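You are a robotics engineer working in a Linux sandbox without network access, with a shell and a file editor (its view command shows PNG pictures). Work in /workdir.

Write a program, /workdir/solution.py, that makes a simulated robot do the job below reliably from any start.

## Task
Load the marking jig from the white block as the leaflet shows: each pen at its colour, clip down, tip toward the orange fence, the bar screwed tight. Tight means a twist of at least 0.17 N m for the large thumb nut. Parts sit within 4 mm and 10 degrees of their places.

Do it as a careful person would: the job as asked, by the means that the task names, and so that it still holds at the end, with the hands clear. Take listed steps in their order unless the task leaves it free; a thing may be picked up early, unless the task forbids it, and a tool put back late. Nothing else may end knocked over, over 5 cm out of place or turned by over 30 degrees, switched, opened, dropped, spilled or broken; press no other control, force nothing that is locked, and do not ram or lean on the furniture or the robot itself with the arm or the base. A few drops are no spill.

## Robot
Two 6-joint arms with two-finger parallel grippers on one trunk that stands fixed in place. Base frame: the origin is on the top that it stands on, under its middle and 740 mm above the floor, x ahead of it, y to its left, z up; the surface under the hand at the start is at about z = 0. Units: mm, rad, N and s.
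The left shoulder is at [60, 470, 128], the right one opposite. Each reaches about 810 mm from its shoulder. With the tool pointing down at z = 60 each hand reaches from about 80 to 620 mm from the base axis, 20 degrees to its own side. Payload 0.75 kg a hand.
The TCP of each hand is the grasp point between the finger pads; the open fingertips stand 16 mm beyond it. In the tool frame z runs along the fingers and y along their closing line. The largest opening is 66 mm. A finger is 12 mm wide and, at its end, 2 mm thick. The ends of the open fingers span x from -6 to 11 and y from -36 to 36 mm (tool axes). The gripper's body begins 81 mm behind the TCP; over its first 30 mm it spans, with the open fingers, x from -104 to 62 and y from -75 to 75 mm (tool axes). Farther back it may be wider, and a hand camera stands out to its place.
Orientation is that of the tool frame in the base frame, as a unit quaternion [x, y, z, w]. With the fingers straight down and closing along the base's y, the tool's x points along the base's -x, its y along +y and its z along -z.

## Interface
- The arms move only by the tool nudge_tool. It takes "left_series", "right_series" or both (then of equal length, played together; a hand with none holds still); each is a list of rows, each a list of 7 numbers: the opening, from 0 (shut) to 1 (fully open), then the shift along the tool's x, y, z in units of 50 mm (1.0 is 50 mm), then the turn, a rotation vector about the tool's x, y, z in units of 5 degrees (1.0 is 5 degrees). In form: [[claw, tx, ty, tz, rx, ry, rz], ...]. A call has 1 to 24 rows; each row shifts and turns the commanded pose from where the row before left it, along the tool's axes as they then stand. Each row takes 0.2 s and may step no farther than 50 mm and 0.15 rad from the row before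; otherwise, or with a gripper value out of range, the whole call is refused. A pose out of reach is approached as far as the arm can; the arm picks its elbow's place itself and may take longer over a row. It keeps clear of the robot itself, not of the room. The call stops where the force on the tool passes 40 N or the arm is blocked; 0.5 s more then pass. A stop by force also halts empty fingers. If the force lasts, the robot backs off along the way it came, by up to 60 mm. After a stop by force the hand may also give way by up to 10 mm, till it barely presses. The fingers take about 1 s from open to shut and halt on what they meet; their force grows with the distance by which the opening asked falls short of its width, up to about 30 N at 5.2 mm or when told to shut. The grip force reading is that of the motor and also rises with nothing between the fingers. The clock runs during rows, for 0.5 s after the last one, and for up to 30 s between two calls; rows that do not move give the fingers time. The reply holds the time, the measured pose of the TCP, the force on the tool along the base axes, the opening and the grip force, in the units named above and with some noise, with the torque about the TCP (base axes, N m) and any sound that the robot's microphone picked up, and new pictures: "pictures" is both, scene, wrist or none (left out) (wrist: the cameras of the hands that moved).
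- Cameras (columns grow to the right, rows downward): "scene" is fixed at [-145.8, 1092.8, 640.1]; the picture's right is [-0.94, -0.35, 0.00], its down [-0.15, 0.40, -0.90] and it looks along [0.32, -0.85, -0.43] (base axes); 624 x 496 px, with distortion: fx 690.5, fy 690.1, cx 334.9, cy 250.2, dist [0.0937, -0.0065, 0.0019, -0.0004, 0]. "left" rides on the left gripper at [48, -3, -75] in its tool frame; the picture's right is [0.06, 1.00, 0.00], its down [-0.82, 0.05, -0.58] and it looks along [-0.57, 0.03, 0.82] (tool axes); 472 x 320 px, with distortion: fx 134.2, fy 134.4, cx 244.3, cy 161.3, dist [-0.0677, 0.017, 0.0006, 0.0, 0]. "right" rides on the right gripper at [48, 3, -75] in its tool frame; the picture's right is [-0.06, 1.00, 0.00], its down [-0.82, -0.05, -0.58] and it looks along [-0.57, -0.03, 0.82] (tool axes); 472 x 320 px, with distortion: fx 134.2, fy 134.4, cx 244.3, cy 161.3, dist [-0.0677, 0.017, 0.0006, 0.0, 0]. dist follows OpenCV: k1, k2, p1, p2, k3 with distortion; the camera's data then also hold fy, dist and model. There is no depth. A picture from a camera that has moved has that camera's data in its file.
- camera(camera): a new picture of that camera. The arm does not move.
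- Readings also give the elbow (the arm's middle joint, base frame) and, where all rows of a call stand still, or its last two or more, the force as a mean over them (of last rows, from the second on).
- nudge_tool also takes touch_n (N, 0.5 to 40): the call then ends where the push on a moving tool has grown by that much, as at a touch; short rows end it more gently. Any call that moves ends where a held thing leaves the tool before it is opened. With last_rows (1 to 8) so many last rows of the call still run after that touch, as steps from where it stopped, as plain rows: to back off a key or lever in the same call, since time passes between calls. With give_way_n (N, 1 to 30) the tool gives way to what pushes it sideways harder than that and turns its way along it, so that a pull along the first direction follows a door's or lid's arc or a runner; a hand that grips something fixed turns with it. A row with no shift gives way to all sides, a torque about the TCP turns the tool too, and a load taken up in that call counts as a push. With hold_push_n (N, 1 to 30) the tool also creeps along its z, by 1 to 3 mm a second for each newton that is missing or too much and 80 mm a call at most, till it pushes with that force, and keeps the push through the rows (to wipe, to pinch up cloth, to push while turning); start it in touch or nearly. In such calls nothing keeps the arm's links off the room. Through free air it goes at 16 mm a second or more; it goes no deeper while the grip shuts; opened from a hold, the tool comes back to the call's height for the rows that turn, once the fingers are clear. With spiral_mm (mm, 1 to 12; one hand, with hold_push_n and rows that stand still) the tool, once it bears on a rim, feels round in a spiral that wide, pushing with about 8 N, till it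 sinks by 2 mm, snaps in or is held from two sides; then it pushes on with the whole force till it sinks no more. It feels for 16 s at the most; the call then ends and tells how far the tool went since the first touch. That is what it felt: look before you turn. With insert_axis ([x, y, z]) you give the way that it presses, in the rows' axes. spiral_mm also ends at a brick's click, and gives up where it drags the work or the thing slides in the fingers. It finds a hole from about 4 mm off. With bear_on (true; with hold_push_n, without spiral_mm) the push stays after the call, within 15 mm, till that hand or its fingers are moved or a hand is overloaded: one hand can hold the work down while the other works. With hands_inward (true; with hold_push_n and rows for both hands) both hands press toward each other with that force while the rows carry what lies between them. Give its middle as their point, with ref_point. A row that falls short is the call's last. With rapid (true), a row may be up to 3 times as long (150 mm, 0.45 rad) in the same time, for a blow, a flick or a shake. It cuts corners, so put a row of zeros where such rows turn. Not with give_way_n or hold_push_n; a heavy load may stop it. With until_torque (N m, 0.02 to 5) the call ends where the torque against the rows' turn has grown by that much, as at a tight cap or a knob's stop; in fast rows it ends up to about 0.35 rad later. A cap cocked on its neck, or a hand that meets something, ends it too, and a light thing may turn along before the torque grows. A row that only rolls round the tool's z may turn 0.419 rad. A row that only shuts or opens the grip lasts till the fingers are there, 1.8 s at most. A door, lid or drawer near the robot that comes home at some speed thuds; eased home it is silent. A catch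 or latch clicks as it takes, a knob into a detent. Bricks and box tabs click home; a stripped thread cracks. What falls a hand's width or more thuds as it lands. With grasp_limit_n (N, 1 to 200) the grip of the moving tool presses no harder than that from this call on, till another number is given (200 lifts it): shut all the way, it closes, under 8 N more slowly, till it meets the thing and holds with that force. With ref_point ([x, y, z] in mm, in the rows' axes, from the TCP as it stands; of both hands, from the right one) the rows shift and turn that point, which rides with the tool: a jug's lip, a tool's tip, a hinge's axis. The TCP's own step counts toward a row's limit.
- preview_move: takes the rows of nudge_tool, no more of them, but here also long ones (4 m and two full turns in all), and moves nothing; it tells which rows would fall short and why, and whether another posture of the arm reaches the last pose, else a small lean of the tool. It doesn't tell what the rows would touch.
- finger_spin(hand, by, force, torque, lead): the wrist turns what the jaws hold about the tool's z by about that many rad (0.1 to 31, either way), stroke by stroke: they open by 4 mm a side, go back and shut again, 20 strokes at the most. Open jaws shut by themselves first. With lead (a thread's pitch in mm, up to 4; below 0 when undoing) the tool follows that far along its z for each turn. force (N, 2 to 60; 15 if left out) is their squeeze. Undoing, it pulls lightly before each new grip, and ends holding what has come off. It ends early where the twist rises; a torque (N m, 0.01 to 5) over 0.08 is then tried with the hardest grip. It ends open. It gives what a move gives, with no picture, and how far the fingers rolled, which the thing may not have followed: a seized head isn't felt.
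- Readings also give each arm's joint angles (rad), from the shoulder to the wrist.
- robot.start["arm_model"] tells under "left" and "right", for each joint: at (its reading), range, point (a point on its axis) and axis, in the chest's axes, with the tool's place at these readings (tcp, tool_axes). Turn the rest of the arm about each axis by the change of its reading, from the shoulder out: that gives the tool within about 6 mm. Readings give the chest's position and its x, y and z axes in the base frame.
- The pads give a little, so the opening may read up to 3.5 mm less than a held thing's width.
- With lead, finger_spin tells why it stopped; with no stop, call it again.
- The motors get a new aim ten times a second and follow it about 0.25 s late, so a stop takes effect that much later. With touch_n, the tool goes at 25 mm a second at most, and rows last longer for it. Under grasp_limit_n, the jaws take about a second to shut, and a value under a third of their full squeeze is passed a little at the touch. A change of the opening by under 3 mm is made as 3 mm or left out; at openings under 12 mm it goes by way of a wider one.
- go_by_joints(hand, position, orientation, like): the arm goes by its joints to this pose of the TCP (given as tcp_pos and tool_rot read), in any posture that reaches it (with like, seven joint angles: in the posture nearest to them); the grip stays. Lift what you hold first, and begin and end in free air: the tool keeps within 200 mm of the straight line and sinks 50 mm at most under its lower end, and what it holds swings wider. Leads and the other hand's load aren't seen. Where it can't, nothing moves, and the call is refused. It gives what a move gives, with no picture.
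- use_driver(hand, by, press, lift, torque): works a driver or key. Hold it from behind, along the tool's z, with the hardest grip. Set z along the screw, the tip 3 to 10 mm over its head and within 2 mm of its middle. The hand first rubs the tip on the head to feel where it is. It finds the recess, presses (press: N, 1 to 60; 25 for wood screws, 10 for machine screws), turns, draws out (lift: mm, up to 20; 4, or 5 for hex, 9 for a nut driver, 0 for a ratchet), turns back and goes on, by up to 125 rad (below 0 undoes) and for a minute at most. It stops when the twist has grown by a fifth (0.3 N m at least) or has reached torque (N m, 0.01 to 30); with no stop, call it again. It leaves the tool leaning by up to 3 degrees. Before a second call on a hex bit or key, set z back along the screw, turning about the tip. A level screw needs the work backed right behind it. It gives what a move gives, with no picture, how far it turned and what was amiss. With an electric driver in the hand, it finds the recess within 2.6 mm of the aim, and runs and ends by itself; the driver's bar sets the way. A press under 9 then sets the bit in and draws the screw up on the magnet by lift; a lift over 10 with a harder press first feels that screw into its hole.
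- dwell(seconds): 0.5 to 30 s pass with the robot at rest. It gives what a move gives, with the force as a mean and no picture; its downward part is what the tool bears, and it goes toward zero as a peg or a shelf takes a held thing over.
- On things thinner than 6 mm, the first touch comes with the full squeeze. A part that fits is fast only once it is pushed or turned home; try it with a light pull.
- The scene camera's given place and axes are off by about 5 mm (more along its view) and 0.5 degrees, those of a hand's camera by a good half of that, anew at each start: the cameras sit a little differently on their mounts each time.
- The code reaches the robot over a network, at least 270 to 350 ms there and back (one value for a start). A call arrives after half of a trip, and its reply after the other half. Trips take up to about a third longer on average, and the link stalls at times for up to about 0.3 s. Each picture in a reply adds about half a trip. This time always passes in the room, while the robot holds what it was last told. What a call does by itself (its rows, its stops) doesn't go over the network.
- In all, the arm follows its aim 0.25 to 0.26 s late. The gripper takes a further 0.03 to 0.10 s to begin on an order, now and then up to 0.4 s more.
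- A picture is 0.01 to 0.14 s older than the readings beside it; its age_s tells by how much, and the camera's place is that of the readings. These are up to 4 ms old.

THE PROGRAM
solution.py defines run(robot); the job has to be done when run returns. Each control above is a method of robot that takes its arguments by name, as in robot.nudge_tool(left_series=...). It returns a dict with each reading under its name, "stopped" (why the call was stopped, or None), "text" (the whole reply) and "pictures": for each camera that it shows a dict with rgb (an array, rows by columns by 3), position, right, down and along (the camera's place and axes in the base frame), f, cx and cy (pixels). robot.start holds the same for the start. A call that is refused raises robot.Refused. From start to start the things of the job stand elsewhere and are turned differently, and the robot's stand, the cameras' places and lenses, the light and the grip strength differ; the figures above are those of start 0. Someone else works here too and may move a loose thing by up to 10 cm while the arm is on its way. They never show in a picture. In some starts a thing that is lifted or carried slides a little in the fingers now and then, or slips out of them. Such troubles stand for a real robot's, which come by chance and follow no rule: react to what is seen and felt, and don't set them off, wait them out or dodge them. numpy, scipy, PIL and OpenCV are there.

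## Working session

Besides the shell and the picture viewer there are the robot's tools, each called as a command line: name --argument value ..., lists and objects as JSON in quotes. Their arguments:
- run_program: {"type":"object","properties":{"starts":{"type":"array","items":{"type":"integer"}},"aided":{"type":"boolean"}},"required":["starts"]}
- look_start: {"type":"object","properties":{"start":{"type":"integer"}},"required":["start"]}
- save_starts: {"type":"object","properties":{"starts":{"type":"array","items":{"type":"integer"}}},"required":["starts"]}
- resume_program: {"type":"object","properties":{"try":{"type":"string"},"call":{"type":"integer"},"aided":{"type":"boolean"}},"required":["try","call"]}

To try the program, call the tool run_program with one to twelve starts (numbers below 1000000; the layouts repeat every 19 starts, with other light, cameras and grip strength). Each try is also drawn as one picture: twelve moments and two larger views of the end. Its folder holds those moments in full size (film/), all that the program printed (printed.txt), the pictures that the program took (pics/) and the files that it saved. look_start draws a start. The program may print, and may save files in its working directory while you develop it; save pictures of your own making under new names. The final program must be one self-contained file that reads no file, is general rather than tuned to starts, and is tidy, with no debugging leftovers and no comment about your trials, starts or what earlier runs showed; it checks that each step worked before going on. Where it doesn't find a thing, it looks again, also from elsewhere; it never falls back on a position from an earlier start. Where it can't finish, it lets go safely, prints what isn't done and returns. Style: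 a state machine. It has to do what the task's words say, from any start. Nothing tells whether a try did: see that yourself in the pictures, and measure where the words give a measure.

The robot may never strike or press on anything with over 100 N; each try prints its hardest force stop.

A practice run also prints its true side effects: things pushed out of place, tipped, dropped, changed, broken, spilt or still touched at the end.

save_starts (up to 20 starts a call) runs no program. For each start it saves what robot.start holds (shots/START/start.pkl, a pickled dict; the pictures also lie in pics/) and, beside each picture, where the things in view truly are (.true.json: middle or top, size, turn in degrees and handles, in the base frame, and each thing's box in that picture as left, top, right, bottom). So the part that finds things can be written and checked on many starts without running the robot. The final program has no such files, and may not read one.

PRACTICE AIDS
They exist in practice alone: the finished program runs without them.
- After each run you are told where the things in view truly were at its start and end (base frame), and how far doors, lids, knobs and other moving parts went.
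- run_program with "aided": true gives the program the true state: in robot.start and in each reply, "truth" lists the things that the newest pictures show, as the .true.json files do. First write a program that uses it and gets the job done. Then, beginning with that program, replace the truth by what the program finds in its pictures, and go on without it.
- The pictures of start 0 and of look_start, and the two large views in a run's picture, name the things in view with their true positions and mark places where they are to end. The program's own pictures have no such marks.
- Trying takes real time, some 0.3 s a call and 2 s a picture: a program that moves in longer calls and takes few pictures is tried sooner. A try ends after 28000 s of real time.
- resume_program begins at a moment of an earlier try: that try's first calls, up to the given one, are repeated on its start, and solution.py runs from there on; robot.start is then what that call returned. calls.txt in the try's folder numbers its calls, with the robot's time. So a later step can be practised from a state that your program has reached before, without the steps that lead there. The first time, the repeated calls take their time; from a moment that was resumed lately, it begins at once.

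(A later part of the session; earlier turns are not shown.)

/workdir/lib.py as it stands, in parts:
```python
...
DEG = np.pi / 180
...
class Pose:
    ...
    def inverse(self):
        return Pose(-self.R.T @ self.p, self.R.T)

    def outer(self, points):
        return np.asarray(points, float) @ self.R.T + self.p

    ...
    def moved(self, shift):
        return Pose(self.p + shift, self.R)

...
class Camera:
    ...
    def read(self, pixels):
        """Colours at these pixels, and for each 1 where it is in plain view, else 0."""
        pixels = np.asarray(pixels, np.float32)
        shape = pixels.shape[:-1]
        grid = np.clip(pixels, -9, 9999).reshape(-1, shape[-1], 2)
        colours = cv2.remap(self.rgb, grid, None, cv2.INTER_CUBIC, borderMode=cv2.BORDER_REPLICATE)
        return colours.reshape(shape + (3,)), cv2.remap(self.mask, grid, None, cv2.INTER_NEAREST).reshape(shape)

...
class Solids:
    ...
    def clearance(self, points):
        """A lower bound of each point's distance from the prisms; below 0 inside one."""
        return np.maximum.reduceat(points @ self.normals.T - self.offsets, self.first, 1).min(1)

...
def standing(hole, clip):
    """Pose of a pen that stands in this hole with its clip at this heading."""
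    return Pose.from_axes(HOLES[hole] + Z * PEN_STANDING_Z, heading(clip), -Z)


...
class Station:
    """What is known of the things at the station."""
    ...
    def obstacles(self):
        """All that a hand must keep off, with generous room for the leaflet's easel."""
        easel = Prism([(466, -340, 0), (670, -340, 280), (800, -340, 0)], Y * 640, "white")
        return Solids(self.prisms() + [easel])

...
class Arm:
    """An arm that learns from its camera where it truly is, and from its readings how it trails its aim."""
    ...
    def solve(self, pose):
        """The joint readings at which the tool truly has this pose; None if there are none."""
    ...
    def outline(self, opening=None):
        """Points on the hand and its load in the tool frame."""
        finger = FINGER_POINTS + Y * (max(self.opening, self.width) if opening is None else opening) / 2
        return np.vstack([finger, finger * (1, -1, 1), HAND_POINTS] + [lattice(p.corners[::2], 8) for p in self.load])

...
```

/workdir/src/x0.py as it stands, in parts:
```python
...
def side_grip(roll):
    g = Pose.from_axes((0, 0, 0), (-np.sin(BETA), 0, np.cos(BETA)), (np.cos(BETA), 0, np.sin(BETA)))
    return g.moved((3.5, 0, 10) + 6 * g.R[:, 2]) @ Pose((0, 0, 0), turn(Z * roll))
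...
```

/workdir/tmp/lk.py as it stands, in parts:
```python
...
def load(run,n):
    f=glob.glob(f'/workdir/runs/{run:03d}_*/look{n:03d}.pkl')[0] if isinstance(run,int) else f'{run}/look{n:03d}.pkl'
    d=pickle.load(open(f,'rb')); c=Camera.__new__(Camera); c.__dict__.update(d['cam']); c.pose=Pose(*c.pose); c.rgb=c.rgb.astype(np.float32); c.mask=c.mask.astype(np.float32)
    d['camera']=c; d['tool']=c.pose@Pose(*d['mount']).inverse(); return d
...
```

```bash
cd /workdir && cat src/c_arm.py
```

```text
# ----------------------------------------------------------------------------- the arms

JOINT_POINTS = np.array([[0, 0, 0], [0, 0, 0], [59.55, 0, 300], [59.55, 0, 500], [59.55, 0, 600], [59.55, 0, 705]])
STRETCHED_TCP = np.array([59.55, 0, 799.8])
MOVING_JOINTS = [0, 1, 3, 4, 5, 6]
JOINT_LOW = np.array([-3.03, -1.79, 0.06, -3.03, -1.81, -3.03])
JOINT_HIGH = np.array([3.03, 1.2, 3.08, 3.03, 2.18, 3.03])
FULL_OPENING = 66.0
CAMERA_MOUNTS = {"left": Pose((47.58, -2.75, -74.49), turn((-0.4898, -0.4612, 1.4597))),
                 "right": Pose((47.62, 2.89, -75.85), turn((-0.469, -0.4977, 1.5746)))}
# One finger in the tool frame, y counted from its pad: sharp edges of its outline, and all that it hides.
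FINGER_EDGES = [((9.91, 2.65, 11.54), (16.99, 20.87, -26.44), 14), ((1.07, -0.01, 15.98), (6.99, 0.16, 16.45), 3),
                ((-22.83, 6.05, -43.39), (-2.13, 0.27, 12.54), 20), ((25.36, 17.45, -43.83), (25.66, 22.73, -43.68), 4)]
FINGER_OUTLINE = np.array([(-0.9, 0, 15.8), (9, 0.2, 16.6), (18.4, 24.5, -34), (26, 25.4, -43.6), (26, 26, -50),
                           (22, 27, -57), (20, 28, -69), (0, 28, -85), (-25, 0, -85), (-25.3, 3, -58), (-25.3, 6.7, -50)])


def lattice(corners, gap=12.0):
    """Points about `gap` apart on all lines between these corners."""
    corners = np.asarray(corners, float)
    points = np.vstack([np.linspace(a, b, int(np.linalg.norm(a - b) / gap) + 2)
                        for i, a in enumerate(corners) for b in corners[:i]])
    return points[np.unique((points / (0.6 * gap)).round(), axis=0, return_index=True)[1]]


def block_points(xs, ys, zs):
    return lattice([(x, y, z) for x in xs for y in ys for z in zs], 20)


FINGER_POINTS = np.vstack([lattice([(-1, 0, 16), (9, 0, 16), (9, 2, 16), (-1, 2, 16), (18, 25, -34), (-20, 22, -36)], 7),
                           block_points((-25, 26), (5, 27), (-43, -70))])
HAND_POINTS = np.vstack([block_points((-25, 25), (-75, 75), (-72, -105)), block_points((46, 66), (-12, 12), (-74, -94)),
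                         block_points((-108, -50), (-21, 21), (-95, -138)), block_points((-30, 30), (-30, 30), (-110, -225))])


class Chain:
    """Kinematics of one arm in the base frame."""

    def __init__(self, side):
        self.sign = -1 if side == "left" else 1
        self.shoulder = np.array([60, -470 * self.sign, 128.0])
        self.axes = np.array([Z * self.sign, Y, Y, Z * self.sign, Y, Z * self.sign])

    def links(self, q):
        """Pose of the tool, and a point on each joint's axis with that axis."""
        link, points, axes = Pose(self.shoulder), [], []
        for axis, point, angle in zip(self.axes, JOINT_POINTS, q):
            points.append(link.outer(point))
            axes.append(link.R @ axis)
            rotation = turn(axis * angle)
            link = link @ Pose(point - rotation @ point, rotation)
        return link @ Pose(STRETCHED_TCP), np.array(points), np.array(axes)

    def tool(self, q):
        return self.links(q)[0]

    def jacobian(self, q):
        tool, points, axes = self.links(q)
        return np.vstack([np.cross(axes, tool.p - points).T, axes.T])

    def joints(self, tool):
        """Joint angles for this pose, with the elbow up and the wrist bent down; None if it is too far."""
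        wrist = tool.outer((0, 0, -199.8)) - self.shoulder
        upper, kink = np.hypot(59.55, 300), np.arctan2(59.55, 300)
        bend = (wrist @ wrist - upper ** 2 - 300 ** 2) / (600 * upper)
        if abs(bend) > 0.995:
            return None
        bend, bearing = np.arccos(bend), np.arctan2(wrist[1], wrist[0])
        lift = (np.arctan2(np.hypot(*wrist[:2]), wrist[2]) - kink
                - np.arctan2(300 * np.sin(bend), upper + 300 * np.cos(bend)))
        forearm = turn(Z * bearing) @ turn(Y * (lift + bend + kink))
        a, b, c = Rotation.from_matrix(forearm.T @ tool.R).as_euler("ZYZ")
        return np.array([self.sign * bearing, lift, bend + kink, self.sign * a, b, self.sign * c])


class Arm:
    """An arm that learns from its camera where it truly is, and from its readings how it trails its aim."""

    STRAY = spread(0.9, 0.25)       # what fixed joint offsets leave unexplained

    def __init__(self, robot, side, station):
        self.robot, self.side, self.station, self.chain = robot, side, station, Chain(side)
        self.note(robot.start)
        self.aim = self.q.copy()
        self.opening = self.width
        self.mount = CAMERA_MOUNTS[side]
        # Shift of the base, offsets of the six joints, and the stray of the tool near the last picture.
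        self.error = np.zeros(15)
        self.error_cov = np.diag(np.r_[150, 150, 3, 0.3, [0.05] * 5, [0] * 6] ** 2)
        self.error_cov[9:, 9:] = self.STRAY
        self.seen_at = self.q.copy()
        self.friction = np.array([[-0.0025, -0.085, -0.013, -0.003, -0.008, -0.003],
                                  [0.0025, 0.0, 0.005, 0.003, 0.003, 0.003]])
        self.direction = np.zeros(6)
        self.load = []              # outline of what the fingers hold, as prisms in the tool frame

    def note(self, reply):
        self.q = np.array(reply[self.side + "_joint angles"])[MOVING_JOINTS]
        read = Pose(reply[self.side + "_tcp_pos"], Rotation.from_quat(reply[self.side + "_tool_rot"]).as_matrix())
        jacobian = self.chain.jacobian(self.q)[:3]
        self.q += np.linalg.solve(jacobian.T @ jacobian + 300 ** 2 * np.eye(6),
                                  jacobian.T @ (read.p - self.chain.tool(self.q).p))
        self.width = reply[self.side + "_gripper_width"]
        self.grip_force = reply[self.side + "_grasp_force"]
        self.reply = reply

    # ---- where the tool truly is

    def nearness(self, q):
        return np.exp(-np.linalg.norm(q - self.seen_at) / 1.2)

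    def pose(self, q=None):
        q = self.q if q is None else q
        return self.chain.tool(q + self.error[3:9]).moved(self.error[:3]).nudged(self.error[9:] * self.nearness(q))

    def solve(self, pose):
        """The joint readings at which the tool truly has this pose; None if there are none."""
        stray = np.zeros(6)
        for _ in range(3):
            q = self.chain.joints(pose.nudged(-stray).moved(-self.error[:3]))
            if q is None:
                return None
            q = q - self.error[3:9]
            stray = self.error[9:] * self.nearness(q)
        return q if (q > JOINT_LOW).all() and (q < JOINT_HIGH).all() else None

    def picture(self):
        """A new picture, posed in the tool frame, with the fingers masked."""
        reply = self.robot.camera(camera=self.side)
        camera = Camera(reply["pictures"][self.side]).at(self.mount)
        return camera

    def masked(self, camera):
        camera = camera.at(self.mount)
        for side in (1, -1):
            camera.hide((FINGER_OUTLINE + Y * self.width / 2) * (1, side, 1))
        camera.hide([(0, -90, -69), (0, 90, -69), (0, 90, -110), (0, -90, -110)])
        return camera

    def fit_mount(self, camera):
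        """Finds where the camera sits on the hand from the outline of the fingers."""
        points, directions = [], []
        for start, end, count in FINGER_EDGES:
            for side in (1, -1):
                points += list((np.linspace(start, end, count) + Y * self.width / 2) * (1, side, 1))
                directions += [np.subtract(start, end) * (side, 1, side)] * count
        points, directions = np.array(points), np.array(directions)
        camera, match = locate_camera(camera.at(CAMERA_MOUNTS[self.side]),
                                      lambda seen, _: Edges(seen, points, directions, np.ones_like(points)),
                                      spread(2.5, 0.25), 30)
        self.mount = camera.pose
        return match

    def sensitivity(self):
        """How the camera's pose changes with each part of the error."""
        lever = np.eye(6)
        lever[:3, 3:] = np.cross(np.eye(3), self.pose().R @ self.mount.p).T
        return lever @ np.hstack([np.eye(6)[:, :3], self.chain.jacobian(self.q + self.error[3:9]), np.eye(6)])

    def forget(self):
        """Lets the stray fade by how far the arm has gone since the last picture."""
        fade = np.r_[np.ones(9), np.full(6, 0.95 * self.nearness(self.q))]
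        self.error, self.error_cov = self.error * fade, self.error_cov * np.outer(fade, fade)
        self.error_cov[9:, 9:] += (1 - fade[-1] ** 2) * self.STRAY
        self.seen_at = self.q.copy()

    def learn(self, camera, cov):
        """Iterated Kalman update of the error from a located camera."""
        before = self.error.copy()
        for _ in range(4):
            slopes = self.sensitivity()
            gain = self.error_cov @ slopes.T @ np.linalg.inv(slopes @ self.error_cov @ slopes.T + cov)
            self.error = before + gain @ (camera.pose.minus(self.pose() @ self.mount) + slopes @ (self.error - before))
        self.error_cov = self.error_cov - gain @ slopes @ self.error_cov

    def look(self, camera=None, first=False):
        """Takes a picture, corrects the arm by the station in it, and returns it posed in the station frame."""
        camera = self.masked(camera or self.picture())
        plain = camera.mask
        for prism in self.load:
            pixels = camera.project(prism.corners).astype(np.float32)
            camera.hide(prism.corners[cv2.convexHull(pixels, returnPoints=False)[:, 0]])
        self.forget()
        camera = camera.at(self.pose() @ self.mount)
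        if first:
            located, match = self.station.find(camera)
        else:
            slopes = self.sensitivity()
            located, match = self.station.locate(camera, 3 * slopes @ self.error_cov @ slopes.T + spread(0.5, 0.15), 16)
        self.located = match.count >= 50 and match.good >= 0.5
        trace(self, camera, located, match)
        if self.located:
            self.learn(located, 2 * match.cov + spread(0.12, 0.03))
        camera = camera.at(self.pose() @ self.mount)
        camera.mask = plain
        return camera

    # ---- moving

    def trail(self, q, direction):
        """How far the aim must lead each joint that moves in this direction."""
        reach = np.hypot(*(self.chain.tool(q).outer((0, 0, -100)) - self.chain.shoulder)[:2]) / 1000
        scale = np.array([1, reach, 1, 1, 1, 1])
        return np.where(direction > 0, self.friction[1], np.where(direction < 0, self.friction[0], 0)) * scale, scale

    def rows(self, aims, opening):
        """Rows of nudge_tool that lead the aim through these joint angles."""
        rows, last = [], self.chain.tool(self.aim)
        for aim in aims:
            pose = self.chain.tool(aim)
            step = (last.inverse() @ pose).minus(Pose(np.zeros(3)))
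            rows.append([opening / FULL_OPENING, *(step[:3] / 50), *(step[3:] / (5 * DEG))])
            last = pose
        return [[float(value) for value in row] for row in rows]

    def send(self, aims, **options):
        """Runs the aims; tells whether they ran to their end."""
        for first in range(0, len(aims), 24):
            part = aims[first:first + 24]
            self.note(self.robot.nudge_tool(**{self.side + "_series": self.rows(part, self.opening)}, **options))
            self.aim = part[-1].copy()
            trace_move(self, part)
            if self.reply["stopped"]:
                self.aim = self.q.copy()
                return False
        return True

    def lead(self, path):
        """The aims that take the joints along a path, each leading by the friction that it meets."""
        aims, last, lead = [], self.q, self.aim - self.q
        for q in path:
            moving = np.abs(q - last) > 0.0004
            self.direction = np.where(moving, np.sign(q - last), self.direction)
            lead = np.where(moving, self.trail(q, self.direction)[0], lead)
            aims.append(q + lead)
            last = q
        return aims

    def paced(self, corners, pace):
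        """Joint angles row by row along straight lines in joint space, easing in and out."""
        fine = np.vstack([corners[0]] + [np.linspace(a, b, 9)[1:] for a, b in zip(corners, corners[1:])])
        poses = [self.chain.tool(q) for q in fine]
        steps = np.array([b.minus(a) for a, b in zip(poses, poses[1:])])
        cost = np.max([np.linalg.norm(steps[:, :3], axis=1) / min(pace, 30), np.abs(np.diff(fine, axis=0)).max(1) / 0.14,
                       np.linalg.norm(steps[:, 3:], axis=1) / 0.095], axis=0)
        cost = np.r_[0, np.cumsum(cost + 1e-9)]
        count = int(np.ceil(cost[-1])) + 2
        speed = np.minimum(np.minimum(np.arange(count) + 1, np.arange(count, 0, -1)), 2.5)
        marks = np.cumsum(speed) / speed.sum() * cost[-1]
        return np.array([np.interp(marks, cost, joint) for joint in fine.T]).T

    def reach(self, pose):
        q = self.solve(pose)
        if q is None:
            raise Trouble(f"the {self.side} hand cannot reach {pose.p.round()}")
        return q

    def travel(self, corners, pace=30, **options):
        """Goes through these joint angles and learns the friction from where it comes to rest."""
        path = self.paced([self.q] + list(corners), pace)
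        aims = self.lead(path)
        if not self.send(aims + aims[-1:], **options):
            return False
        scale = self.trail(self.q, self.direction)[1]
        telling = (path[-1] - path[max(len(path) - 6, 0)]) * self.direction > 0.012
        for j in np.flatnonzero(telling & (np.abs(self.q - path[-1]) < 0.03)):
            row = int(self.direction[j] > 0)
            self.friction[row, j] += 0.15 * ((self.aim[j] - self.q[j]) / scale[j] - self.friction[row, j])
        return True

    def outline(self, opening=None):
        """Points on the hand and its load in the tool frame."""
        finger = FINGER_POINTS + Y * (max(self.opening, self.width) if opening is None else opening) / 2
        return np.vstack([finger, finger * (1, -1, 1), HAND_POINTS] + [lattice(p.corners[::2], 8) for p in self.load])

    def swing(self, pose, pace=30, margin=25):
        """Goes to this pose by the joints, rising on the way as far as it takes to keep clear."""
        goal, obstacles, points = self.reach(pose), self.station.obstacles(), self.outline()
        ends = [self.pose().outer(points), pose.outer(points)]
        spare = [obstacles.clearance(end) for end in ends]

        def clear(a, b):
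            for q in np.linspace(a, b, int(np.abs(a - b) @ (40, 40, 30, 15, 15, 8)) + 2):
                there = self.pose(q).outer(points)
                needed = np.min([room - 1 + 0.2 * np.linalg.norm(there - end, axis=1) for room, end in zip(spare, ends)], 0)
                if (obstacles.clearance(there) < np.minimum(needed, margin)).any():
                    return False
            return True

        def raised(q):
            """These joint angles, and others that put the tool ever higher with the wrist unchanged."""
            steps = [q]
            for rise in (25, 35, 45, 55, 65):
                slopes = self.chain.jacobian(steps[-1])[:3, :3]
                step = np.linalg.solve(slopes.T @ slopes + 900 * np.eye(3), slopes.T @ Z * rise)
                steps.append(np.clip(steps[-1] + np.r_[step, 0, 0, 0], JOINT_LOW, JOINT_HIGH))
            return steps

        outs, ins = raised(self.q), raised(goal)
        for i, j in sorted(np.ndindex(6, 6), key=sum):
            corners = outs[:i + 1] + ins[j::-1]
            if clear(outs[i], ins[j]) and all(clear(a, b) for a, b in zip(corners, corners[1:])):
                return self.travel(corners[1:], pace)
        raise Trouble(f"the {self.side} hand finds no clear way to {pose.p.round()}")

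    def slide(self, pose, pace=15, **options):
        """Goes to this pose in a straight line."""
        start = self.pose()
        step = pose.minus(start)
        count = int(np.linalg.norm(step * (1, 1, 1, 150, 150, 150)) / 25) + 1
        return self.travel([self.reach(start.nudged(step * (k + 1) / count)) for k in range(count)], pace, **options)

    def settle(self, pose, within=(1.0, 1.0, 1.5), tries=6):
        """Nudges the tool until it is within these distances of the pose along the station's axes."""
        goal = self.reach(pose)
        for _ in range(tries):
            miss = pose.minus(self.pose())
            if (np.abs(miss[:3]) < within).all() and np.linalg.norm(miss[3:]) < 1.5 * DEG:
                return True
            weights = np.r_[1 / np.array(within), np.full(3, 1 / (1.5 * DEG))]
            slopes = self.chain.jacobian(self.q) * weights[:, None]
            step = np.linalg.solve(slopes.T @ slopes + np.eye(6) / 0.03 ** 2, slopes.T @ (miss * weights))
            needed = np.linalg.norm(slopes * step, axis=0) > 0.35
            direction = np.where(needed, np.sign(step), self.direction)
            fresh = self.q + step + self.trail(goal, direction)[0]
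            pushed = np.where(direction > 0, np.maximum(fresh, self.aim + 0.5 * step), np.minimum(fresh, self.aim + 0.5 * step))
            aim = np.where(needed, pushed, self.aim)
            self.direction = direction
            self.send([aim, aim])
            trace_settle(self, pose, miss)
        return False

    def jump(self, pose):
        """Goes to this pose through free air by go_by_joints, which also makes the aim known."""
        q = self.reach(pose)
        tool = self.chain.tool(q)
        self.note(self.robot.go_by_joints(hand=self.side, position=tool.p.tolist(), like=np.insert(q, 2, 0).tolist(),
                                          orientation=Rotation.from_matrix(tool.R).as_quat().tolist()))
        self.aim = q

    def grip(self, opening, **options):
        self.opening = opening
        self.send([self.aim] * 2, **options)
        return self.width
```

```bash
cd /workdir && cat src/dev.py src/x0.py src/x2.py src/x3.py tmp/lk.py
```

```text
import pickle, time
np.set_printoptions(precision=2, suppress=True, linewidth=200)
LOG = []
COUNT = [0]
def overlay(camera, match=None, k=3):
    im = np.clip(camera.rgb * (0.75 + 0.25 * camera.mask[..., None]), 0, 255).astype(np.uint8)
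    im = cv2.resize(im, None, fx=k, fy=k, interpolation=cv2.INTER_CUBIC)
    if match is not None and hasattr(match, "edges"):
        for p, ok in zip(match.edges.pixels, match.fits):
            cv2.circle(im, tuple((((p + .5) * k - .5) * 16).round().astype(int)), 16, (0, 255, 0) if ok else (255, 0, 255), -1, cv2.LINE_AA, 4)
    return im[..., ::-1]
def slim(camera):
    c = copy.copy(camera); c.rgb = camera.rgb.astype(np.uint8); c.mask = camera.mask.astype(np.uint8)
    d = dict(c.__dict__); d["pose"] = (c.pose.p, c.pose.R); return d
def trace(arm, camera, located, match):
    COUNT[0] += 1
    d = located.pose.minus(camera.pose)
    tool = (located.pose @ arm.mount.inverse()).minus(camera.pose @ arm.mount.inverse())
    print(f"look {COUNT[0]} {arm.side} t={arm.reply['t']:.0f} n={match.count} good={match.good:.2f} tool {tool[:3]} {tool[3:]/DEG} sd {np.sqrt(np.diag(match.cov))[:3]}")
    pickle.dump(dict(cam=slim(located), side=arm.side, q=arm.q, width=arm.width, mount=(arm.mount.p, arm.mount.R), truth=arm.reply.get("truth"),
                     strip=arm.station.strip, stock=arm.station.stock, loaded=arm.station.loaded), open(f"look{COUNT[0]:03d}.pkl", "wb"))
def trace_settle(arm, pose, miss):
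    m = pose.minus(arm.pose())
    print("   settle", miss[:3], "->", m[:3], m[3:] / DEG)
MOVES = []
def trace_move(arm, aims):
    r = arm.reply
    MOVES.append(dict(side=arm.side, aims=np.array(aims), q=arm.q.copy(), dir=arm.direction.copy(), t=r["t"], F=r[arm.side + "_ft_force"], T=r[arm.side + "_torque"], stopped=r["stopped"], load=bool(arm.load), w=arm.width))
    with open("moves.pkl", "ab") as f: pickle.dump(MOVES[-1], f)
class Timed:
    def __init__(self, robot):
        self.robot, self.start, self.spent, self.t0 = robot, robot.start, {}, time.time()
    def __getattr__(self, name):
        def call(**k):
            t = time.time()
            try: return getattr(self.robot, name)(**k)
            finally:
                e = self.spent.setdefault(name, [0, 0]); e[0] += 1; e[1] += time.time() - t
        return call
    def report(self):
        print("wall", round(time.time() - self.t0), "cpu", round(time.process_time()), {k: (v[0], round(v[1])) for k, v in self.spent.items()})


DOWN = Pose.from_axes((0, 0, 0), -X, -Z).R
BETA = 30 * DEG
def side_grip(roll):
    g = Pose.from_axes((0, 0, 0), (-np.sin(BETA), 0, np.cos(BETA)), (np.cos(BETA), 0, np.sin(BETA)))
    return g.moved((3.5, 0, 10) + 6 * g.R[:, 2]) @ Pose((0, 0, 0), turn(Z * roll))
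def truth(arm, name, near, show=True):
    ts = [t for t in arm.last_truth or [] if t["name"] == name]
    if not ts: return None
    t = min(ts, key=lambda t: np.linalg.norm(np.array(t["centre"]) - near - OFFSET))
    if show: print("      truth", {k: v for k, v in t.items() if k not in ("box", "name", "size")})
    return t
def picture(self):
    reply = self.robot.camera(camera=self.side)
    self.last_truth = reply.get("truth")
    return Camera(reply["pictures"][self.side])
Arm.picture = picture
OFFSET = np.zeros(3)
def state(a, tag, pose=None):
    print(tag, "t", a.reply["t"], "miss", None if pose is None else pose.minus(a.pose()) / [1, 1, 1, DEG, DEG, DEG], "lag", ((a.aim - a.q) * 1000).round(), "w", a.width, a.grip_force, a.reply[a.side + "_ft_force"], a.reply["stopped"])
def begin(robot):
    S = Station()
    L, R = Arm(robot, "left", S), Arm(robot, "right", S)
    for a in (R, L):
        a.fit_mount(Camera(robot.start["pictures"][a.side]))
        a.jump(a.pose().moved(Z * 20))
    R.travel([R.reach(Pose((330, -260, 300), DOWN))])
    L.travel([L.reach(Pose((340, 150, 310), DOWN))])
    L.look(first=True); R.look(first=True)
    OFFSET[:2] = (-(L.error[:2] + R.error[:2]) / 100).round() * 50
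    print("offset", OFFSET)
    S.strip = ['blue']*3+['red']*2+['green']*2+['black','grey','grey']
    S.stock = dict(enumerate(['red','blue','black','blue','green','blue','green','grey','red','grey']))
    return S, L, R
IDS = {308.1: 0, 321.2: 1, 313.2: 2, 301.8: 3, 390.1: 4, 367.6: 5, 268.7: 6, 331.2: 7, 297.3: 8, 380.7: 9, 295.7: 10, 370.7: 11, 330.3: 12, 275.2: 13, 286.2: 14, 327.7: 15, 310.2: 16, 322.3: 17, 272.6: 18}
def which(robot):
    return IDS[min(IDS, key=lambda x: abs(x - robot.start["left_tcp_pos"][0]))]
def margin(arm, poses):
    qs = [arm.solve(p) for p in poses]
    if any(q is None for q in qs): return -1
    qs = np.array(qs)
    return min((qs - JOINT_LOW).min(), (JOINT_HIGH - qs).min(), qs[:, 2].min() - 0.5, qs[:, 4].min() - 0.3)
def slant(G, a, beta=BETA):
    a = unit(a)
    t = Pose.from_axes((0, 0, 0), a * np.cos(beta) + Z * np.sin(beta), a * np.sin(beta) - Z * np.cos(beta))
    return Pose(G - t.R @ (3.5, 0, 10), t.R)
def pens(robot):
    S, L, R = begin(robot)
    R.swing(Pose((250, -330, 300), DOWN))
    YAW = [-6, 8, 5, 20, -18, -14, 12, -9, 0, 16]
    OFFS = dict(zip([0, 1, 2, 3, 4, 5, 6, 9, 8, 7], [-10, 10, 15, -15, 20, -20, 27, 0, -8, 8]))
    free, jobs = dict(S.stock), []
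    for slot in OFFS:
        hole = next(h for h in free if free[h] == S.strip[slot]); del free[hole]
        for roll in np.array([0, 5, 10, 15, 20]) * DEG:
            place = lying(slot) @ side_grip(roll).inverse()
            if margin(L, [place, place.moved(Z * 50)]) > 0.08: break
        best = []
        for way in (np.array([270, 280, 260]) if hole >= 5 else np.array([90, 80, 70, 60])) * DEG:
            g = standing(hole, way) @ side_grip(0).inverse()
            best.append((min(margin(L, [g, g.moved(Z * 55), g.moved(-g.R[:, 2] * 40)]), 0.12), -len(best), way))
        way = max(best)[2]
        clip = np.arctan2(*(standing(hole, way) @ side_grip(0).inverse() @ side_grip(roll)).R[1::-1, 0])
        print("job", slot, hole, roll / DEG, way / DEG, clip / DEG, np.array(best)[:, 0])
        jobs.append((slot, hole, roll, clip))
    rng = np.random.default_rng(1)
    for slot, hole, roll, goal in sorted(jobs, key=lambda j: j[1]):
        print("== turn", hole)
        clip = (180 + YAW[hole]) * DEG
        err = rng.uniform(-12, 12) * DEG
        def top(clip, z): return Pose.from_axes(HOLES[hole] + Z * z - 1.5 * heading(clip), heading(clip), -Z)
        L.opening = 24
        L.swing(top(np.pi, 178)); state(L, "hover", top(np.pi, 178)); L.look()
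        L.slide(top(clip + err, 137), pace=8); state(L, "down", top(clip + err, 137))
        L.settle(top(clip + err, 137), (1.5, 1.5, 3)); L.look()
        L.grip(0, grasp_limit_n=12)
        end = top(goal + OFFS[slot] * DEG + err, 137)
        L.slide(end); state(L, "turned", end)
        L.grip(22); L.look(); truth(L, "thick pen", HOLES[hole] + Z * 76); print("   wanted", wrap(goal + OFFS[slot] * DEG - np.pi) / DEG)
        L.slide(end.moved(Z * 41)); state(L, "up", end.moved(Z * 41))
    for slot, hole, roll, goal in jobs:
        print("== load", slot, "off", OFFS[slot])
        G = side_grip(roll)
        grasp = standing(hole, goal) @ G.inverse()
        before = grasp.moved(-grasp.R[:, 2] * 35)
        L.opening = 26
        L.swing(before); state(L, "before", before); L.look()
        L.slide(grasp, pace=8); state(L, "at", grasp)
        L.settle(grasp, (1.2, 1.2, 2))
        L.grip(0, grasp_limit_n=200); state(L, "grip", grasp); L.look(); truth(L, "thick pen", HOLES[hole] + Z * 76)
        L.load = [p.placed(G) for p in pen_shape(S.stock.pop(hole))]
        here = L.pose()
        L.slide(here.moved(Z * 55), pace=10); state(L, "lifted", here.moved(Z * 55))
        place = lying(slot) @ G.inverse()
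        L.swing(place.moved(Z * 30)); state(L, "over", place.moved(Z * 30)); L.look()
        L.slide(place.moved(Z * 12), pace=5); state(L, "near", place.moved(Z * 12))
        L.settle(place.moved(Z * 12), (0.8, 1.5, 3)); L.look(); truth(L, "thick pen", lying(slot).p)
        L.slide(place, pace=4); state(L, "placed", place); L.look(); truth(L, "thick pen", lying(slot).p)
        L.grip(18); state(L, "open", place); L.load = []
        S.loaded.add(slot)
        L.slide(place.moved(Z * 40)); L.look(); truth(L, "thick pen", lying(slot).p)
    L.swing(Pose((310, 60, 150), DOWN)); L.look()
    print(L.friction, L.error)
def bars(robot, grasp):
    S, L, R = begin(robot)
    bar = truth(R, "clamp bar", np.zeros(3)) or truth(L, "clamp bar", np.zeros(3))
    B = np.array(bar["centre"]) - OFFSET; along = heading(wrap(bar["yaw"] * DEG - np.pi / 2, np.pi) + np.pi / 2)
    nuts = {tuple(t["centre"]) for a in (L, R) for t in a.last_truth if t["name"] == "large thumb nut"}
    print(B, along, nuts)
    L.swing(Pose((260, 300, 300), DOWN))
    def tilt(p, deg): return Pose(p, turn(Y * -deg * DEG) @ DOWN)
    for p, deg in (((400, -150, 200), 25), (B - along * 147 + (30, 0, 95), 20), ((392, -150, 100), 0)):
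        try: R.swing(tilt(p, deg)); R.look(); truth(R, "leaflet", B)
        except Trouble as e: print(e)
    for n in nuts:
        N = np.array(n) - OFFSET
        for d, deg in (((45, 0, 60), 0), ((0, 0, 45), 0), ((-10, 0, 40), 25)):
            try: R.swing(tilt(N + d, deg)); R.look()
            except Trouble as e: print(e)
    R.swing(Pose((300, -300, 250), DOWN))
    for p, deg in (((400, 100, 230), 25), (B + along * 147 + (30, -30, 170), 20)):
        try: L.swing(tilt(p, deg)); L.look(); truth(L, "leaflet", B)
        except Trouble as e: print(e)
    if not grasp: return
    hold = slant(B + Z * 3.5, -along)
    print("margin", margin(L, [hold]), L.solve(hold))
    L.opening = 36
    L.swing(hold.moved(Z * 35)); L.look()
    L.slide(hold, pace=6); L.settle(hold); state(L, "at", hold); L.look()
    L.grip(0); state(L, "grip", hold); L.look(); truth(L, "clamp bar", B)
    here = L.pose()
    L.slide(here.moved(Z * 60), pace=8); state(L, "lifted", here.moved(Z * 60)); L.look(); truth(L, "clamp bar", B)
    L.note(robot.dwell(seconds=1)); print(L.reply["text"])
    put = slant(np.array([347.1, 0, 43.5]), -Y)
    L.slide(put.moved(Z * 45)); state(L, "over", put.moved(Z * 45)); L.look(); truth(L, "clamp bar", B)
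    R.swing(Pose((392, -150, 115), DOWN)); R.look()
    L.slide(put.moved(Z * 30), pace=4); L.settle(put.moved(Z * 30), (0.6, 0.6, 1.5)); state(L, "near", put.moved(Z * 30)); L.look(); R.look(); truth(R, "clamp bar", B)
    L.slide(put.moved(Z * 18), pace=3); state(L, "in", put.moved(Z * 18)); R.look(); truth(R, "clamp bar", B)
    L.slide(put, pace=4); state(L, "down", put); L.look(); R.look(); truth(R, "clamp bar", B)
    L.grip(30); L.slide(L.pose().moved(Z * 50)); L.look(); R.look(); truth(R, "clamp bar", B)
def run(robot):
    n = which(robot); robot = Timed(robot)
    try:
        pens(robot) if n in (3, 5) else bars(robot, n in (0, 17, 2))
    finally:
        robot.report()
import sys; sys.path.insert(0,'/workdir')
from lib import *
import glob
def load(run,n):
    f=glob.glob(f'/workdir/runs/{run:03d}_*/look{n:03d}.pkl')[0] if isinstance(run,int) else f'{run}/look{n:03d}.pkl'
    d=pickle.load(open(f,'rb')); c=Camera.__new__(Camera); c.__dict__.update(d['cam']); c.pose=Pose(*c.pose); c.rgb=c.rgb.astype(np.float32); c.mask=c.mask.astype(np.float32)
    d['camera']=c; d['tool']=c.pose@Pose(*d['mount']).inverse(); return d
def sheet(ims,cols,out='/workdir/tmp/a.png'):
    H=max(i.shape[0] for i in ims);W=max(i.shape[1] for i in ims)
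    ims=[np.pad(i,((0,H-i.shape[0]),(0,W-i.shape[1]),(0,0))) for i in ims]
    while len(ims)%cols: ims.append(ims[0]*0)
    cv2.imwrite(out,np.vstack([np.hstack(ims[i:i+cols]) for i in range(0,len(ims),cols)]))
def crop(c,x0,y0,x1,y1,k,label=''):
    im=cv2.resize(c.rgb[y0:y1,x0:x1].astype(np.uint8),None,fx=k,fy=k,interpolation=cv2.INTER_CUBIC)[...,::-1].copy()
    cv2.putText(im,str(label),(4,14),0,0.5,(0,200,255),1); return im
if __name__=='__main__':
    run=int(sys.argv[1]); x0,y0,x1,y1=map(int,sys.argv[2].split(',')); k=float(sys.argv[3]); cols=int(sys.argv[4])
    sheet([crop(load(run,int(n))['camera'],x0,y0,x1,y1,k,n) for n in sys.argv[5:]],cols)
```

View /workdir/start0/pics/000_scene.png

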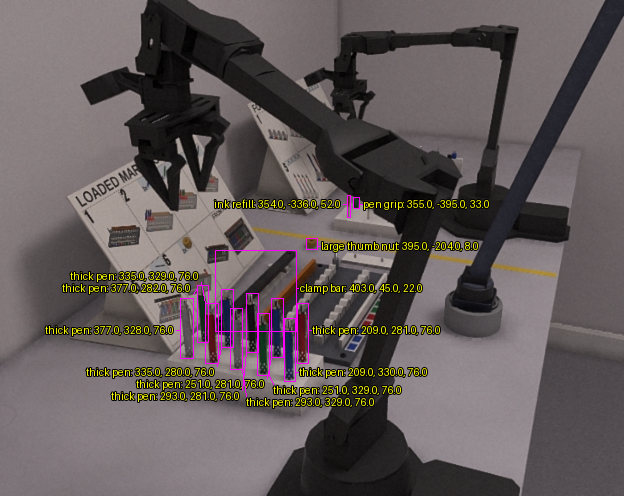

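```bash
cd /workdir && ls runs/007_start3 runs/007_start0 && cat runs/007_start3/printed.txt | tail -30 && cat tmp/t3.py && cat shots/0/pics/000_scene.true.json | head -c 3000
```

```text
runs/007_start0:
calls.txt
film
film.png
look001.pkl
look002.pkl
look003.pkl
look004.pkl
look005.pkl
look006.pkl
look007.pkl
look008.pkl
look009.pkl
look010.pkl
look011.pkl
look012.pkl
look013.pkl
look014.pkl
look015.pkl
look016.pkl
look017.pkl
look018.pkl
look019.pkl
look020.pkl
look021.pkl
look022.pkl
look023.pkl
look024.pkl
look025.pkl
look026.pkl
moves.pkl
pics
printed.txt
solution.py

runs/007_start3:
calls.txt
film
film.png
look001.pkl
look002.pkl
look003.pkl
look004.pkl
look005.pkl
look006.pkl
look007.pkl
look008.pkl
look009.pkl
look010.pkl
look011.pkl
look012.pkl
look013.pkl
look014.pkl
look015.pkl
look016.pkl
look017.pkl
look018.pkl
look019.pkl
look020.pkl
look021.pkl
look022.pkl
look023.pkl
look024.pkl
look025.pkl
look026.pkl
look027.pkl
look028.pkl
look029.pkl
look030.pkl
look031.pkl
look032.pkl
moves.pkl
pics
printed.txt
solution.py
look 29 left t=231 n=436 good=0.64 tool [-0.47  0.17 -0.23] [ 0.07 -0.12 -0.08] sd [0.15 0.11 0.18]
      truth {'centre': [388.0, 277.0, 76.0], 'yaw': 109.0, 'tilt': 0, 'foot_top_z': [6.0, 146.0]}
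   wanted 109.99999999999997
up t 234.2 miss [-0.45 -0.04  0.38  0.16 -0.03  0.14] lag [  1. -38. -13.   0.   6.  15.] w 22.0 0.1 [0.0, 0.2, -4.8] None
== turn 9
hover t 241.2 miss [ 1.26 -0.73  0.18 -0.08 -0.04  0.22] lag [-2.  2. -3.  1.  5.  5.] w 24.9 0.0 [0.5, -0.9, 3.2] None
look 30 left t=241 n=313 good=0.74 tool [ 0.24 -0.23  0.32] [ 0.13  0.06 -0.05] sd [0.29 0.25 0.36]
down t 244.9 miss [-0.46  0.3   0.9  -0.04 -0.24  0.1 ] lag [-1. -7.  8.  0. -8. 13.] w 24.9 0.0 [1.4, -1.2, 3.3] None
look 31 left t=245 n=311 good=0.66 tool [-0.12 -0.08  0.09] [0.12 0.03 0.06] sd [0.17 0.16 0.25]
turned t 252.1 miss [ 0.98  0.41  0.87 -0.01 -0.41  0.31] lag [ -1. -44.   1.  -2.  -0.  16.] w 11.0 12.7 [5.9, -3.7, -0.3] None
look 32 left t=254 n=336 good=0.58 tool [-0.24  0.46  1.84] [ 0.07  0.25 -0.12] sd [0.22 0.15 0.17]
      truth {'centre': [427.0, 275.0, 76.0], 'yaw': 77.0, 'tilt': 2, 'foot_top_z': [6.0, 146.0]}
   wanted 76.99999999999999
up t 257.3 miss [-1.22  0.27  0.84 -0.11 -0.13  0.08] lag [ -1. -48.  -6.  -2.   1.  13.] w 22.0 0.0 [-0.8, 0.6, -5.1] None
== load 0 off -10
wall 315 cpu 28 {'go_by_joints': (2, 2), 'nudge_tool': (72, 240), 'camera': (32, 44)}
Traceback (most recent call last):
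  File "solution.py", line 1013, in run
    pens(robot) if n in (3, 5) else bars(robot, n in (0, 17, 2))
    ~~~~^^^^^^^
  File "solution.py", line 956, in pens
    L.swing(before); state(L, "before", before); L.look()
    ~~~~~~~^^^^^^^^
  File "solution.py", line 785, in swing
    raise Trouble(f"the {self.side} hand finds no clear way to {pose.p.round()}")
<run_path>.Trouble: the left hand finds no clear way to [290. 196. 108.]
import sys; sys.path.insert(0,'/workdir/tmp')
from lk import *
class R: pass
r=R(); r.start=pickle.load(open(f'shots/3/start.pkl','rb'))
S=Station(); S.stock=dict(enumerate(['red','blue','black','blue','green','blue','green','grey','red','grey'])); del S.stock[5]
L=Arm(r,'left',S)
BETA = 30 * DEG
G = Pose.from_axes((0, 0, 0), (-np.sin(BETA), 0, np.cos(BETA)), (np.cos(BETA), 0, np.sin(BETA)))
G = G.moved((3.5, 0, 10) + 6 * G.R[:, 2])
L.load=[p.placed(G) for p in pen_shape('blue')]; L.opening=L.width=11
a=L.solve((standing(5,270*DEG)@G.inverse()).moved(Z*170)); b=L.solve((lying(0)@G.inverse()).moved(Z*220))
P=L.outline(); print(len(P)); O=S.obstacles()
for q in np.linspace(a,b,16):
    W=L.pose(q).outer(P); c=O.clearance(W); print(L.pose(q).p, c.min().round(), P[c.argmin()], W[c.argmin()])
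{"time_s": 0.0, "things": [{"name": "thick pen", "centre": [251.0, 281.0, 76.0], "size": [16.0, 12.0, 140.0], "yaw": 8.0, "tilt": 0, "foot_top_z": [6.0, 146.0], "box": [271, 298, 283, 357]}, {"name": "thick pen", "centre": [209.0, 330.0, 76.0], "size": [16.0, 12.0, 140.0], "yaw": -14.0, "tilt": 0, "foot_top_z": [6.0, 146.0], "box": [284, 318, 295, 381]}, {"name": "thick pen", "centre": [335.0, 280.0, 76.0], "size": [16.0, 12.0, 140.0], "yaw": 20.0, "tilt": 0, "foot_top_z": [6.0, 146.0], "box": [221, 289, 233, 347]}, {"name": "thick pen", "centre": [335.0, 329.0, 76.0], "size": [16.0, 12.0, 140.0], "yaw": 0.0, "tilt": 0, "foot_top_z": [6.0, 146.0], "box": [205, 303, 218, 363]}, {"name": "thick pen", "centre": [209.0, 281.0, 76.0], "size": [16.0, 12.0, 140.0], "yaw": -6.0, "tilt": 0, "foot_top_z": [6.0, 146.0], "box": [297, 303, 308, 363]}, {"name": "thick pen", "centre": [251.0, 329.0, 76.0], "size": [16.0, 12.0, 140.0], "yaw": 12.0, "tilt": 0, "foot_top_z": [6.0, 146.0], "box": [257, 313, 269, 375]}, {"name": "thick pen", "centre": [377.0, 282.0, 76.0], "size": [16.0, 12.0, 140.0], "yaw": -18.0, "tilt": 0, "foot_top_z": [6.0, 146.0], "box": [197, 285, 208, 342]}, {"name": "thick pen", "centre": [293.0, 281.0, 76.0], "size": [16.0, 12.0, 140.0], "yaw": 5.0, "tilt": 0, "foot_top_z": [6.0, 146.0], "box": [246, 293, 258, 352]}, {"name": "thick pen", "centre": [377.0, 328.0, 76.0], "size": [16.0, 12.0, 140.0], "yaw": 16.0, "tilt": 0, "foot_top_z": [6.0, 146.0], "box": [180, 298, 193, 358]}, {"name": "thick pen", "centre": [293.0, 329.0, 76.0], "size": [16.0, 12.0, 140.0], "yaw": -9.0, "tilt": 0, "foot_top_z": [6.0, 146.0], "box": [230, 308, 242, 369]}, {"name": "clamp bar", "centre": [403.0, 45.0, 22.0], "size": [320.0, 20.0, 12.0], "yaw": -90.0, "tilt": 0, "foot_top_z": [16.0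, 28.0], "box": [215, 250, 296, 331]}, {"name": "large thumb nut", "centre": [395.0, -204.0, 8.0], "size": [25.0, 25.0, 15.0], "yaw": 79.0, "tilt": 0, "foot_top_z": [0.0, 15.0], "box": [306, 238, 317, 249]}, {"name": "large thumb nut", "centre": [155.0, -211.0, 8.0], "size": [25.0, 25.0, 15.0], "yaw": 26.0, "tilt": 0, "foot_top_z": [0.0, 15.0]}, {"name": "pen grip", "centre": [355.0, -395.0, 33.0], "size": [13.0, 15.0, 60.0], "yaw": -70.0, "tilt": 0, "foot_top_z": [3.0, 63.0], "box": [353, 197, 359, 208]}, {"name": "ink refill", "centre": [354.0, -336.0, 52.0], "size": [6.0, 6.0, 98.0], "yaw": -90.0, "tilt": 1, "foot_top_z": [3.0, 101.0], "box": [347, 195, 350, 217]}, {"name": "pen grip", "centre": [305.0, -395.0, 33.0], "size": [13.0, 15.0, 60.0], "yaw": -90.0, "tilt": 0, "foot_top_z": [3.0, 63.0]}]}
```

View /workdir/runs/007_start0/film.png

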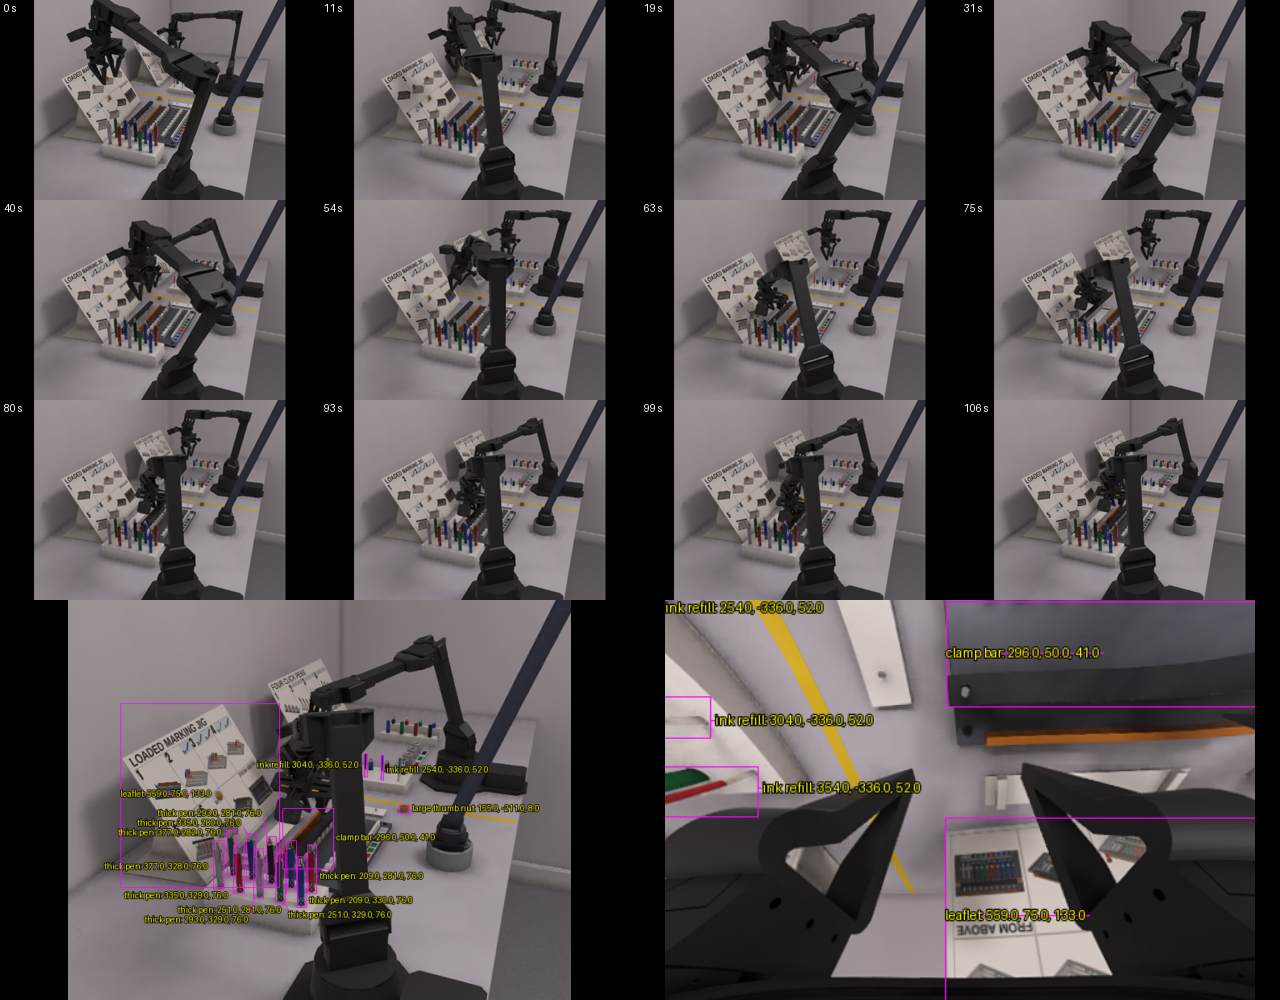

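```bash
cd /workdir && cat > tmp/t6.py <<'E'
import sys; sys.path.insert(0,'/workdir/tmp')
from lk import *
exec(open('src/x0.py').read().split('def truth')[0])
class R: pass
r=R(); r.start=pickle.load(open(f'shots/3/start.pkl','rb'))
S=Station(); S.stock=dict(enumerate(['red','blue','black','blue','green','blue','green','grey','red','grey']))
L=Arm(r,'left',S); L.opening=26; L.width=22
G=side_grip(0); grasp=standing(1,90*DEG)@G.inverse()
P=L.outline(); print(len(P)); O=S.obstacles()
for back in (0,20,35,50,70):
  for up in (0,20,40,60,80):
    p=grasp.moved(-grasp.R[:,2]*back+Z*up)
    W=p.outer(P); c=O.clearance(W); q=L.solve(p); print(back,up,p.p, c.min().round(), P[c.argmin()], W[c.argmin()], q)
E
python3 tmp/t6.py; grep job runs/007_start3/printed.txt
```

```text
494
0 0 [303.   224.09  90.03] 8.0 [  9. -13.  16.] [316.   233.45  74.24] [ 1.05  0.62  1.46 -0.5   1.99  2.64]
0 20 [303.   224.09 110.03] 8.0 [  9. -13.  16.] [316.   233.45  94.24] [ 1.05  0.59  1.45 -0.51  2.03  2.62]
0 40 [303.   224.09 130.03] 8.0 [  9. -13.  16.] [316.   233.45 114.24] [ 1.05  0.56  1.43 -0.52  2.08  2.59]
0 60 [303.   224.09 150.03] 8.0 [  9. -13.  16.] [316.   233.45 134.24] [ 1.05  0.53  1.4  -0.54  2.12  2.56]
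0 80 [303.   224.09 170.03] 10.0 [  9. -13.  16.] [316.   233.45 154.24] [ 1.05  0.51  1.37 -0.55  2.17  2.52]
20 0 [303.   206.77 100.03] 11.0 [-1. 13. 16.] [290.   221.13  92.9 ] [ 1.06  0.65  1.37 -0.5   2.05  2.62]
20 20 [303.   206.77 120.03] 11.0 [-1. 13. 16.] [290.   221.13 112.9 ] [ 1.06  0.62  1.35 -0.51  2.1   2.6 ]
20 40 [303.   206.77 140.03] 11.0 [-1. 13. 16.] [290.   221.13 132.9 ] [ 1.06  0.6   1.33 -0.52  2.14  2.57]
20 60 [303.   206.77 160.03] 13.0 [ -1. -13.  16.] [316.   221.13 152.9 ] None
20 80 [303.   206.77 180.03] 18.0 [ 9. 13. 16.] [290.   216.13 164.24] None
35 0 [303.   193.78 107.53] 20.0 [ -1. -13.  16.] [316.   208.14 100.4 ] [ 1.07  0.68  1.29 -0.5   2.1   2.61]
35 20 [303.   193.78 127.53] 20.0 [ -1. -13.  16.] [316.   208.14 120.4 ] [ 1.07  0.65  1.27 -0.51  2.15  2.58]
35 40 [303.   193.78 147.53] 20.0 [ -1. -13.  16.] [316.   208.14 140.4 ] None
35 60 [303.   193.78 167.53] 20.0 [-1. 13. 16.] [290.   208.14 160.4 ] None
35 80 [303.   193.78 187.53] 26.0 [ 9. 13. 16.] [290.   203.14 171.74] None
50 0 [303.   180.79 115.03] 32.0 [ -1. -13.  16.] [316.   195.14 107.9 ] [ 1.09  0.71  1.21 -0.5   2.15  2.59]
50 20 [303.   180.79 135.03] 32.0 [ -1. -13.  16.] [316.   195.14 127.9 ] None
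50 40 [303.   180.79 155.03] 32.0 [ -1. -13.  16.] [316.   195.14 147.9 ] None
50 60 [303.   180.79 175.03] 33.0 [-1. 13. 16.] [290.   195.14 167.9 ] None
50 80 [303.   180.79 195.03] 38.0 [ 4. 13. 16.] [290.   192.64 183.57] None
70 0 [303.   163.47 125.03] 49.0 [ -1. -13.  16.] [316.   177.82 117.9 ] None
70 20 [303.   163.47 145.03] 49.0 [ -1. -13.  16.] [316.   177.82 137.9 ] None
70 40 [303.   163.47 165.03] 49.0 [ -1. -13.  16.] [316.   177.82 157.9 ] None
70 60 [303.   163.47 185.03] 49.0 [ -1. -13.  16.] [316.   177.82 177.9 ] None
70 80 [303.   163.47 205.03] 52.0 [-1. 13. 16.] [290.   177.82 197.9 ] None
job 0 1 0.0 70.0 70.0 [0.01 0.11 0.12 0.12]
job 1 3 0.0 70.0 70.0 [-1.    0.09  0.12  0.12]
job 2 5 0.0 270.0 -90.00000000000001 [0.12 0.12 0.12]
job 3 0 0.0 70.0 70.0 [0.03 0.11 0.12 0.12]
job 4 8 0.0 270.0 -90.00000000000001 [0.12 0.12 0.12]
job 5 4 0.0 70.0 70.0 [-1.    0.07  0.12  0.12]
job 6 6 0.0 270.0 -90.00000000000001 [0.12 0.12 0.12]
job 9 7 10.0 270.0 -100.00000000000001 [0.12 0.12 0.12]
job 8 9 5.0 270.0 -95.00000000000001 [0.12 0.12 0.12]
job 7 2 0.0 70.0 70.0 [-1.    0.11  0.12  0.12]
```

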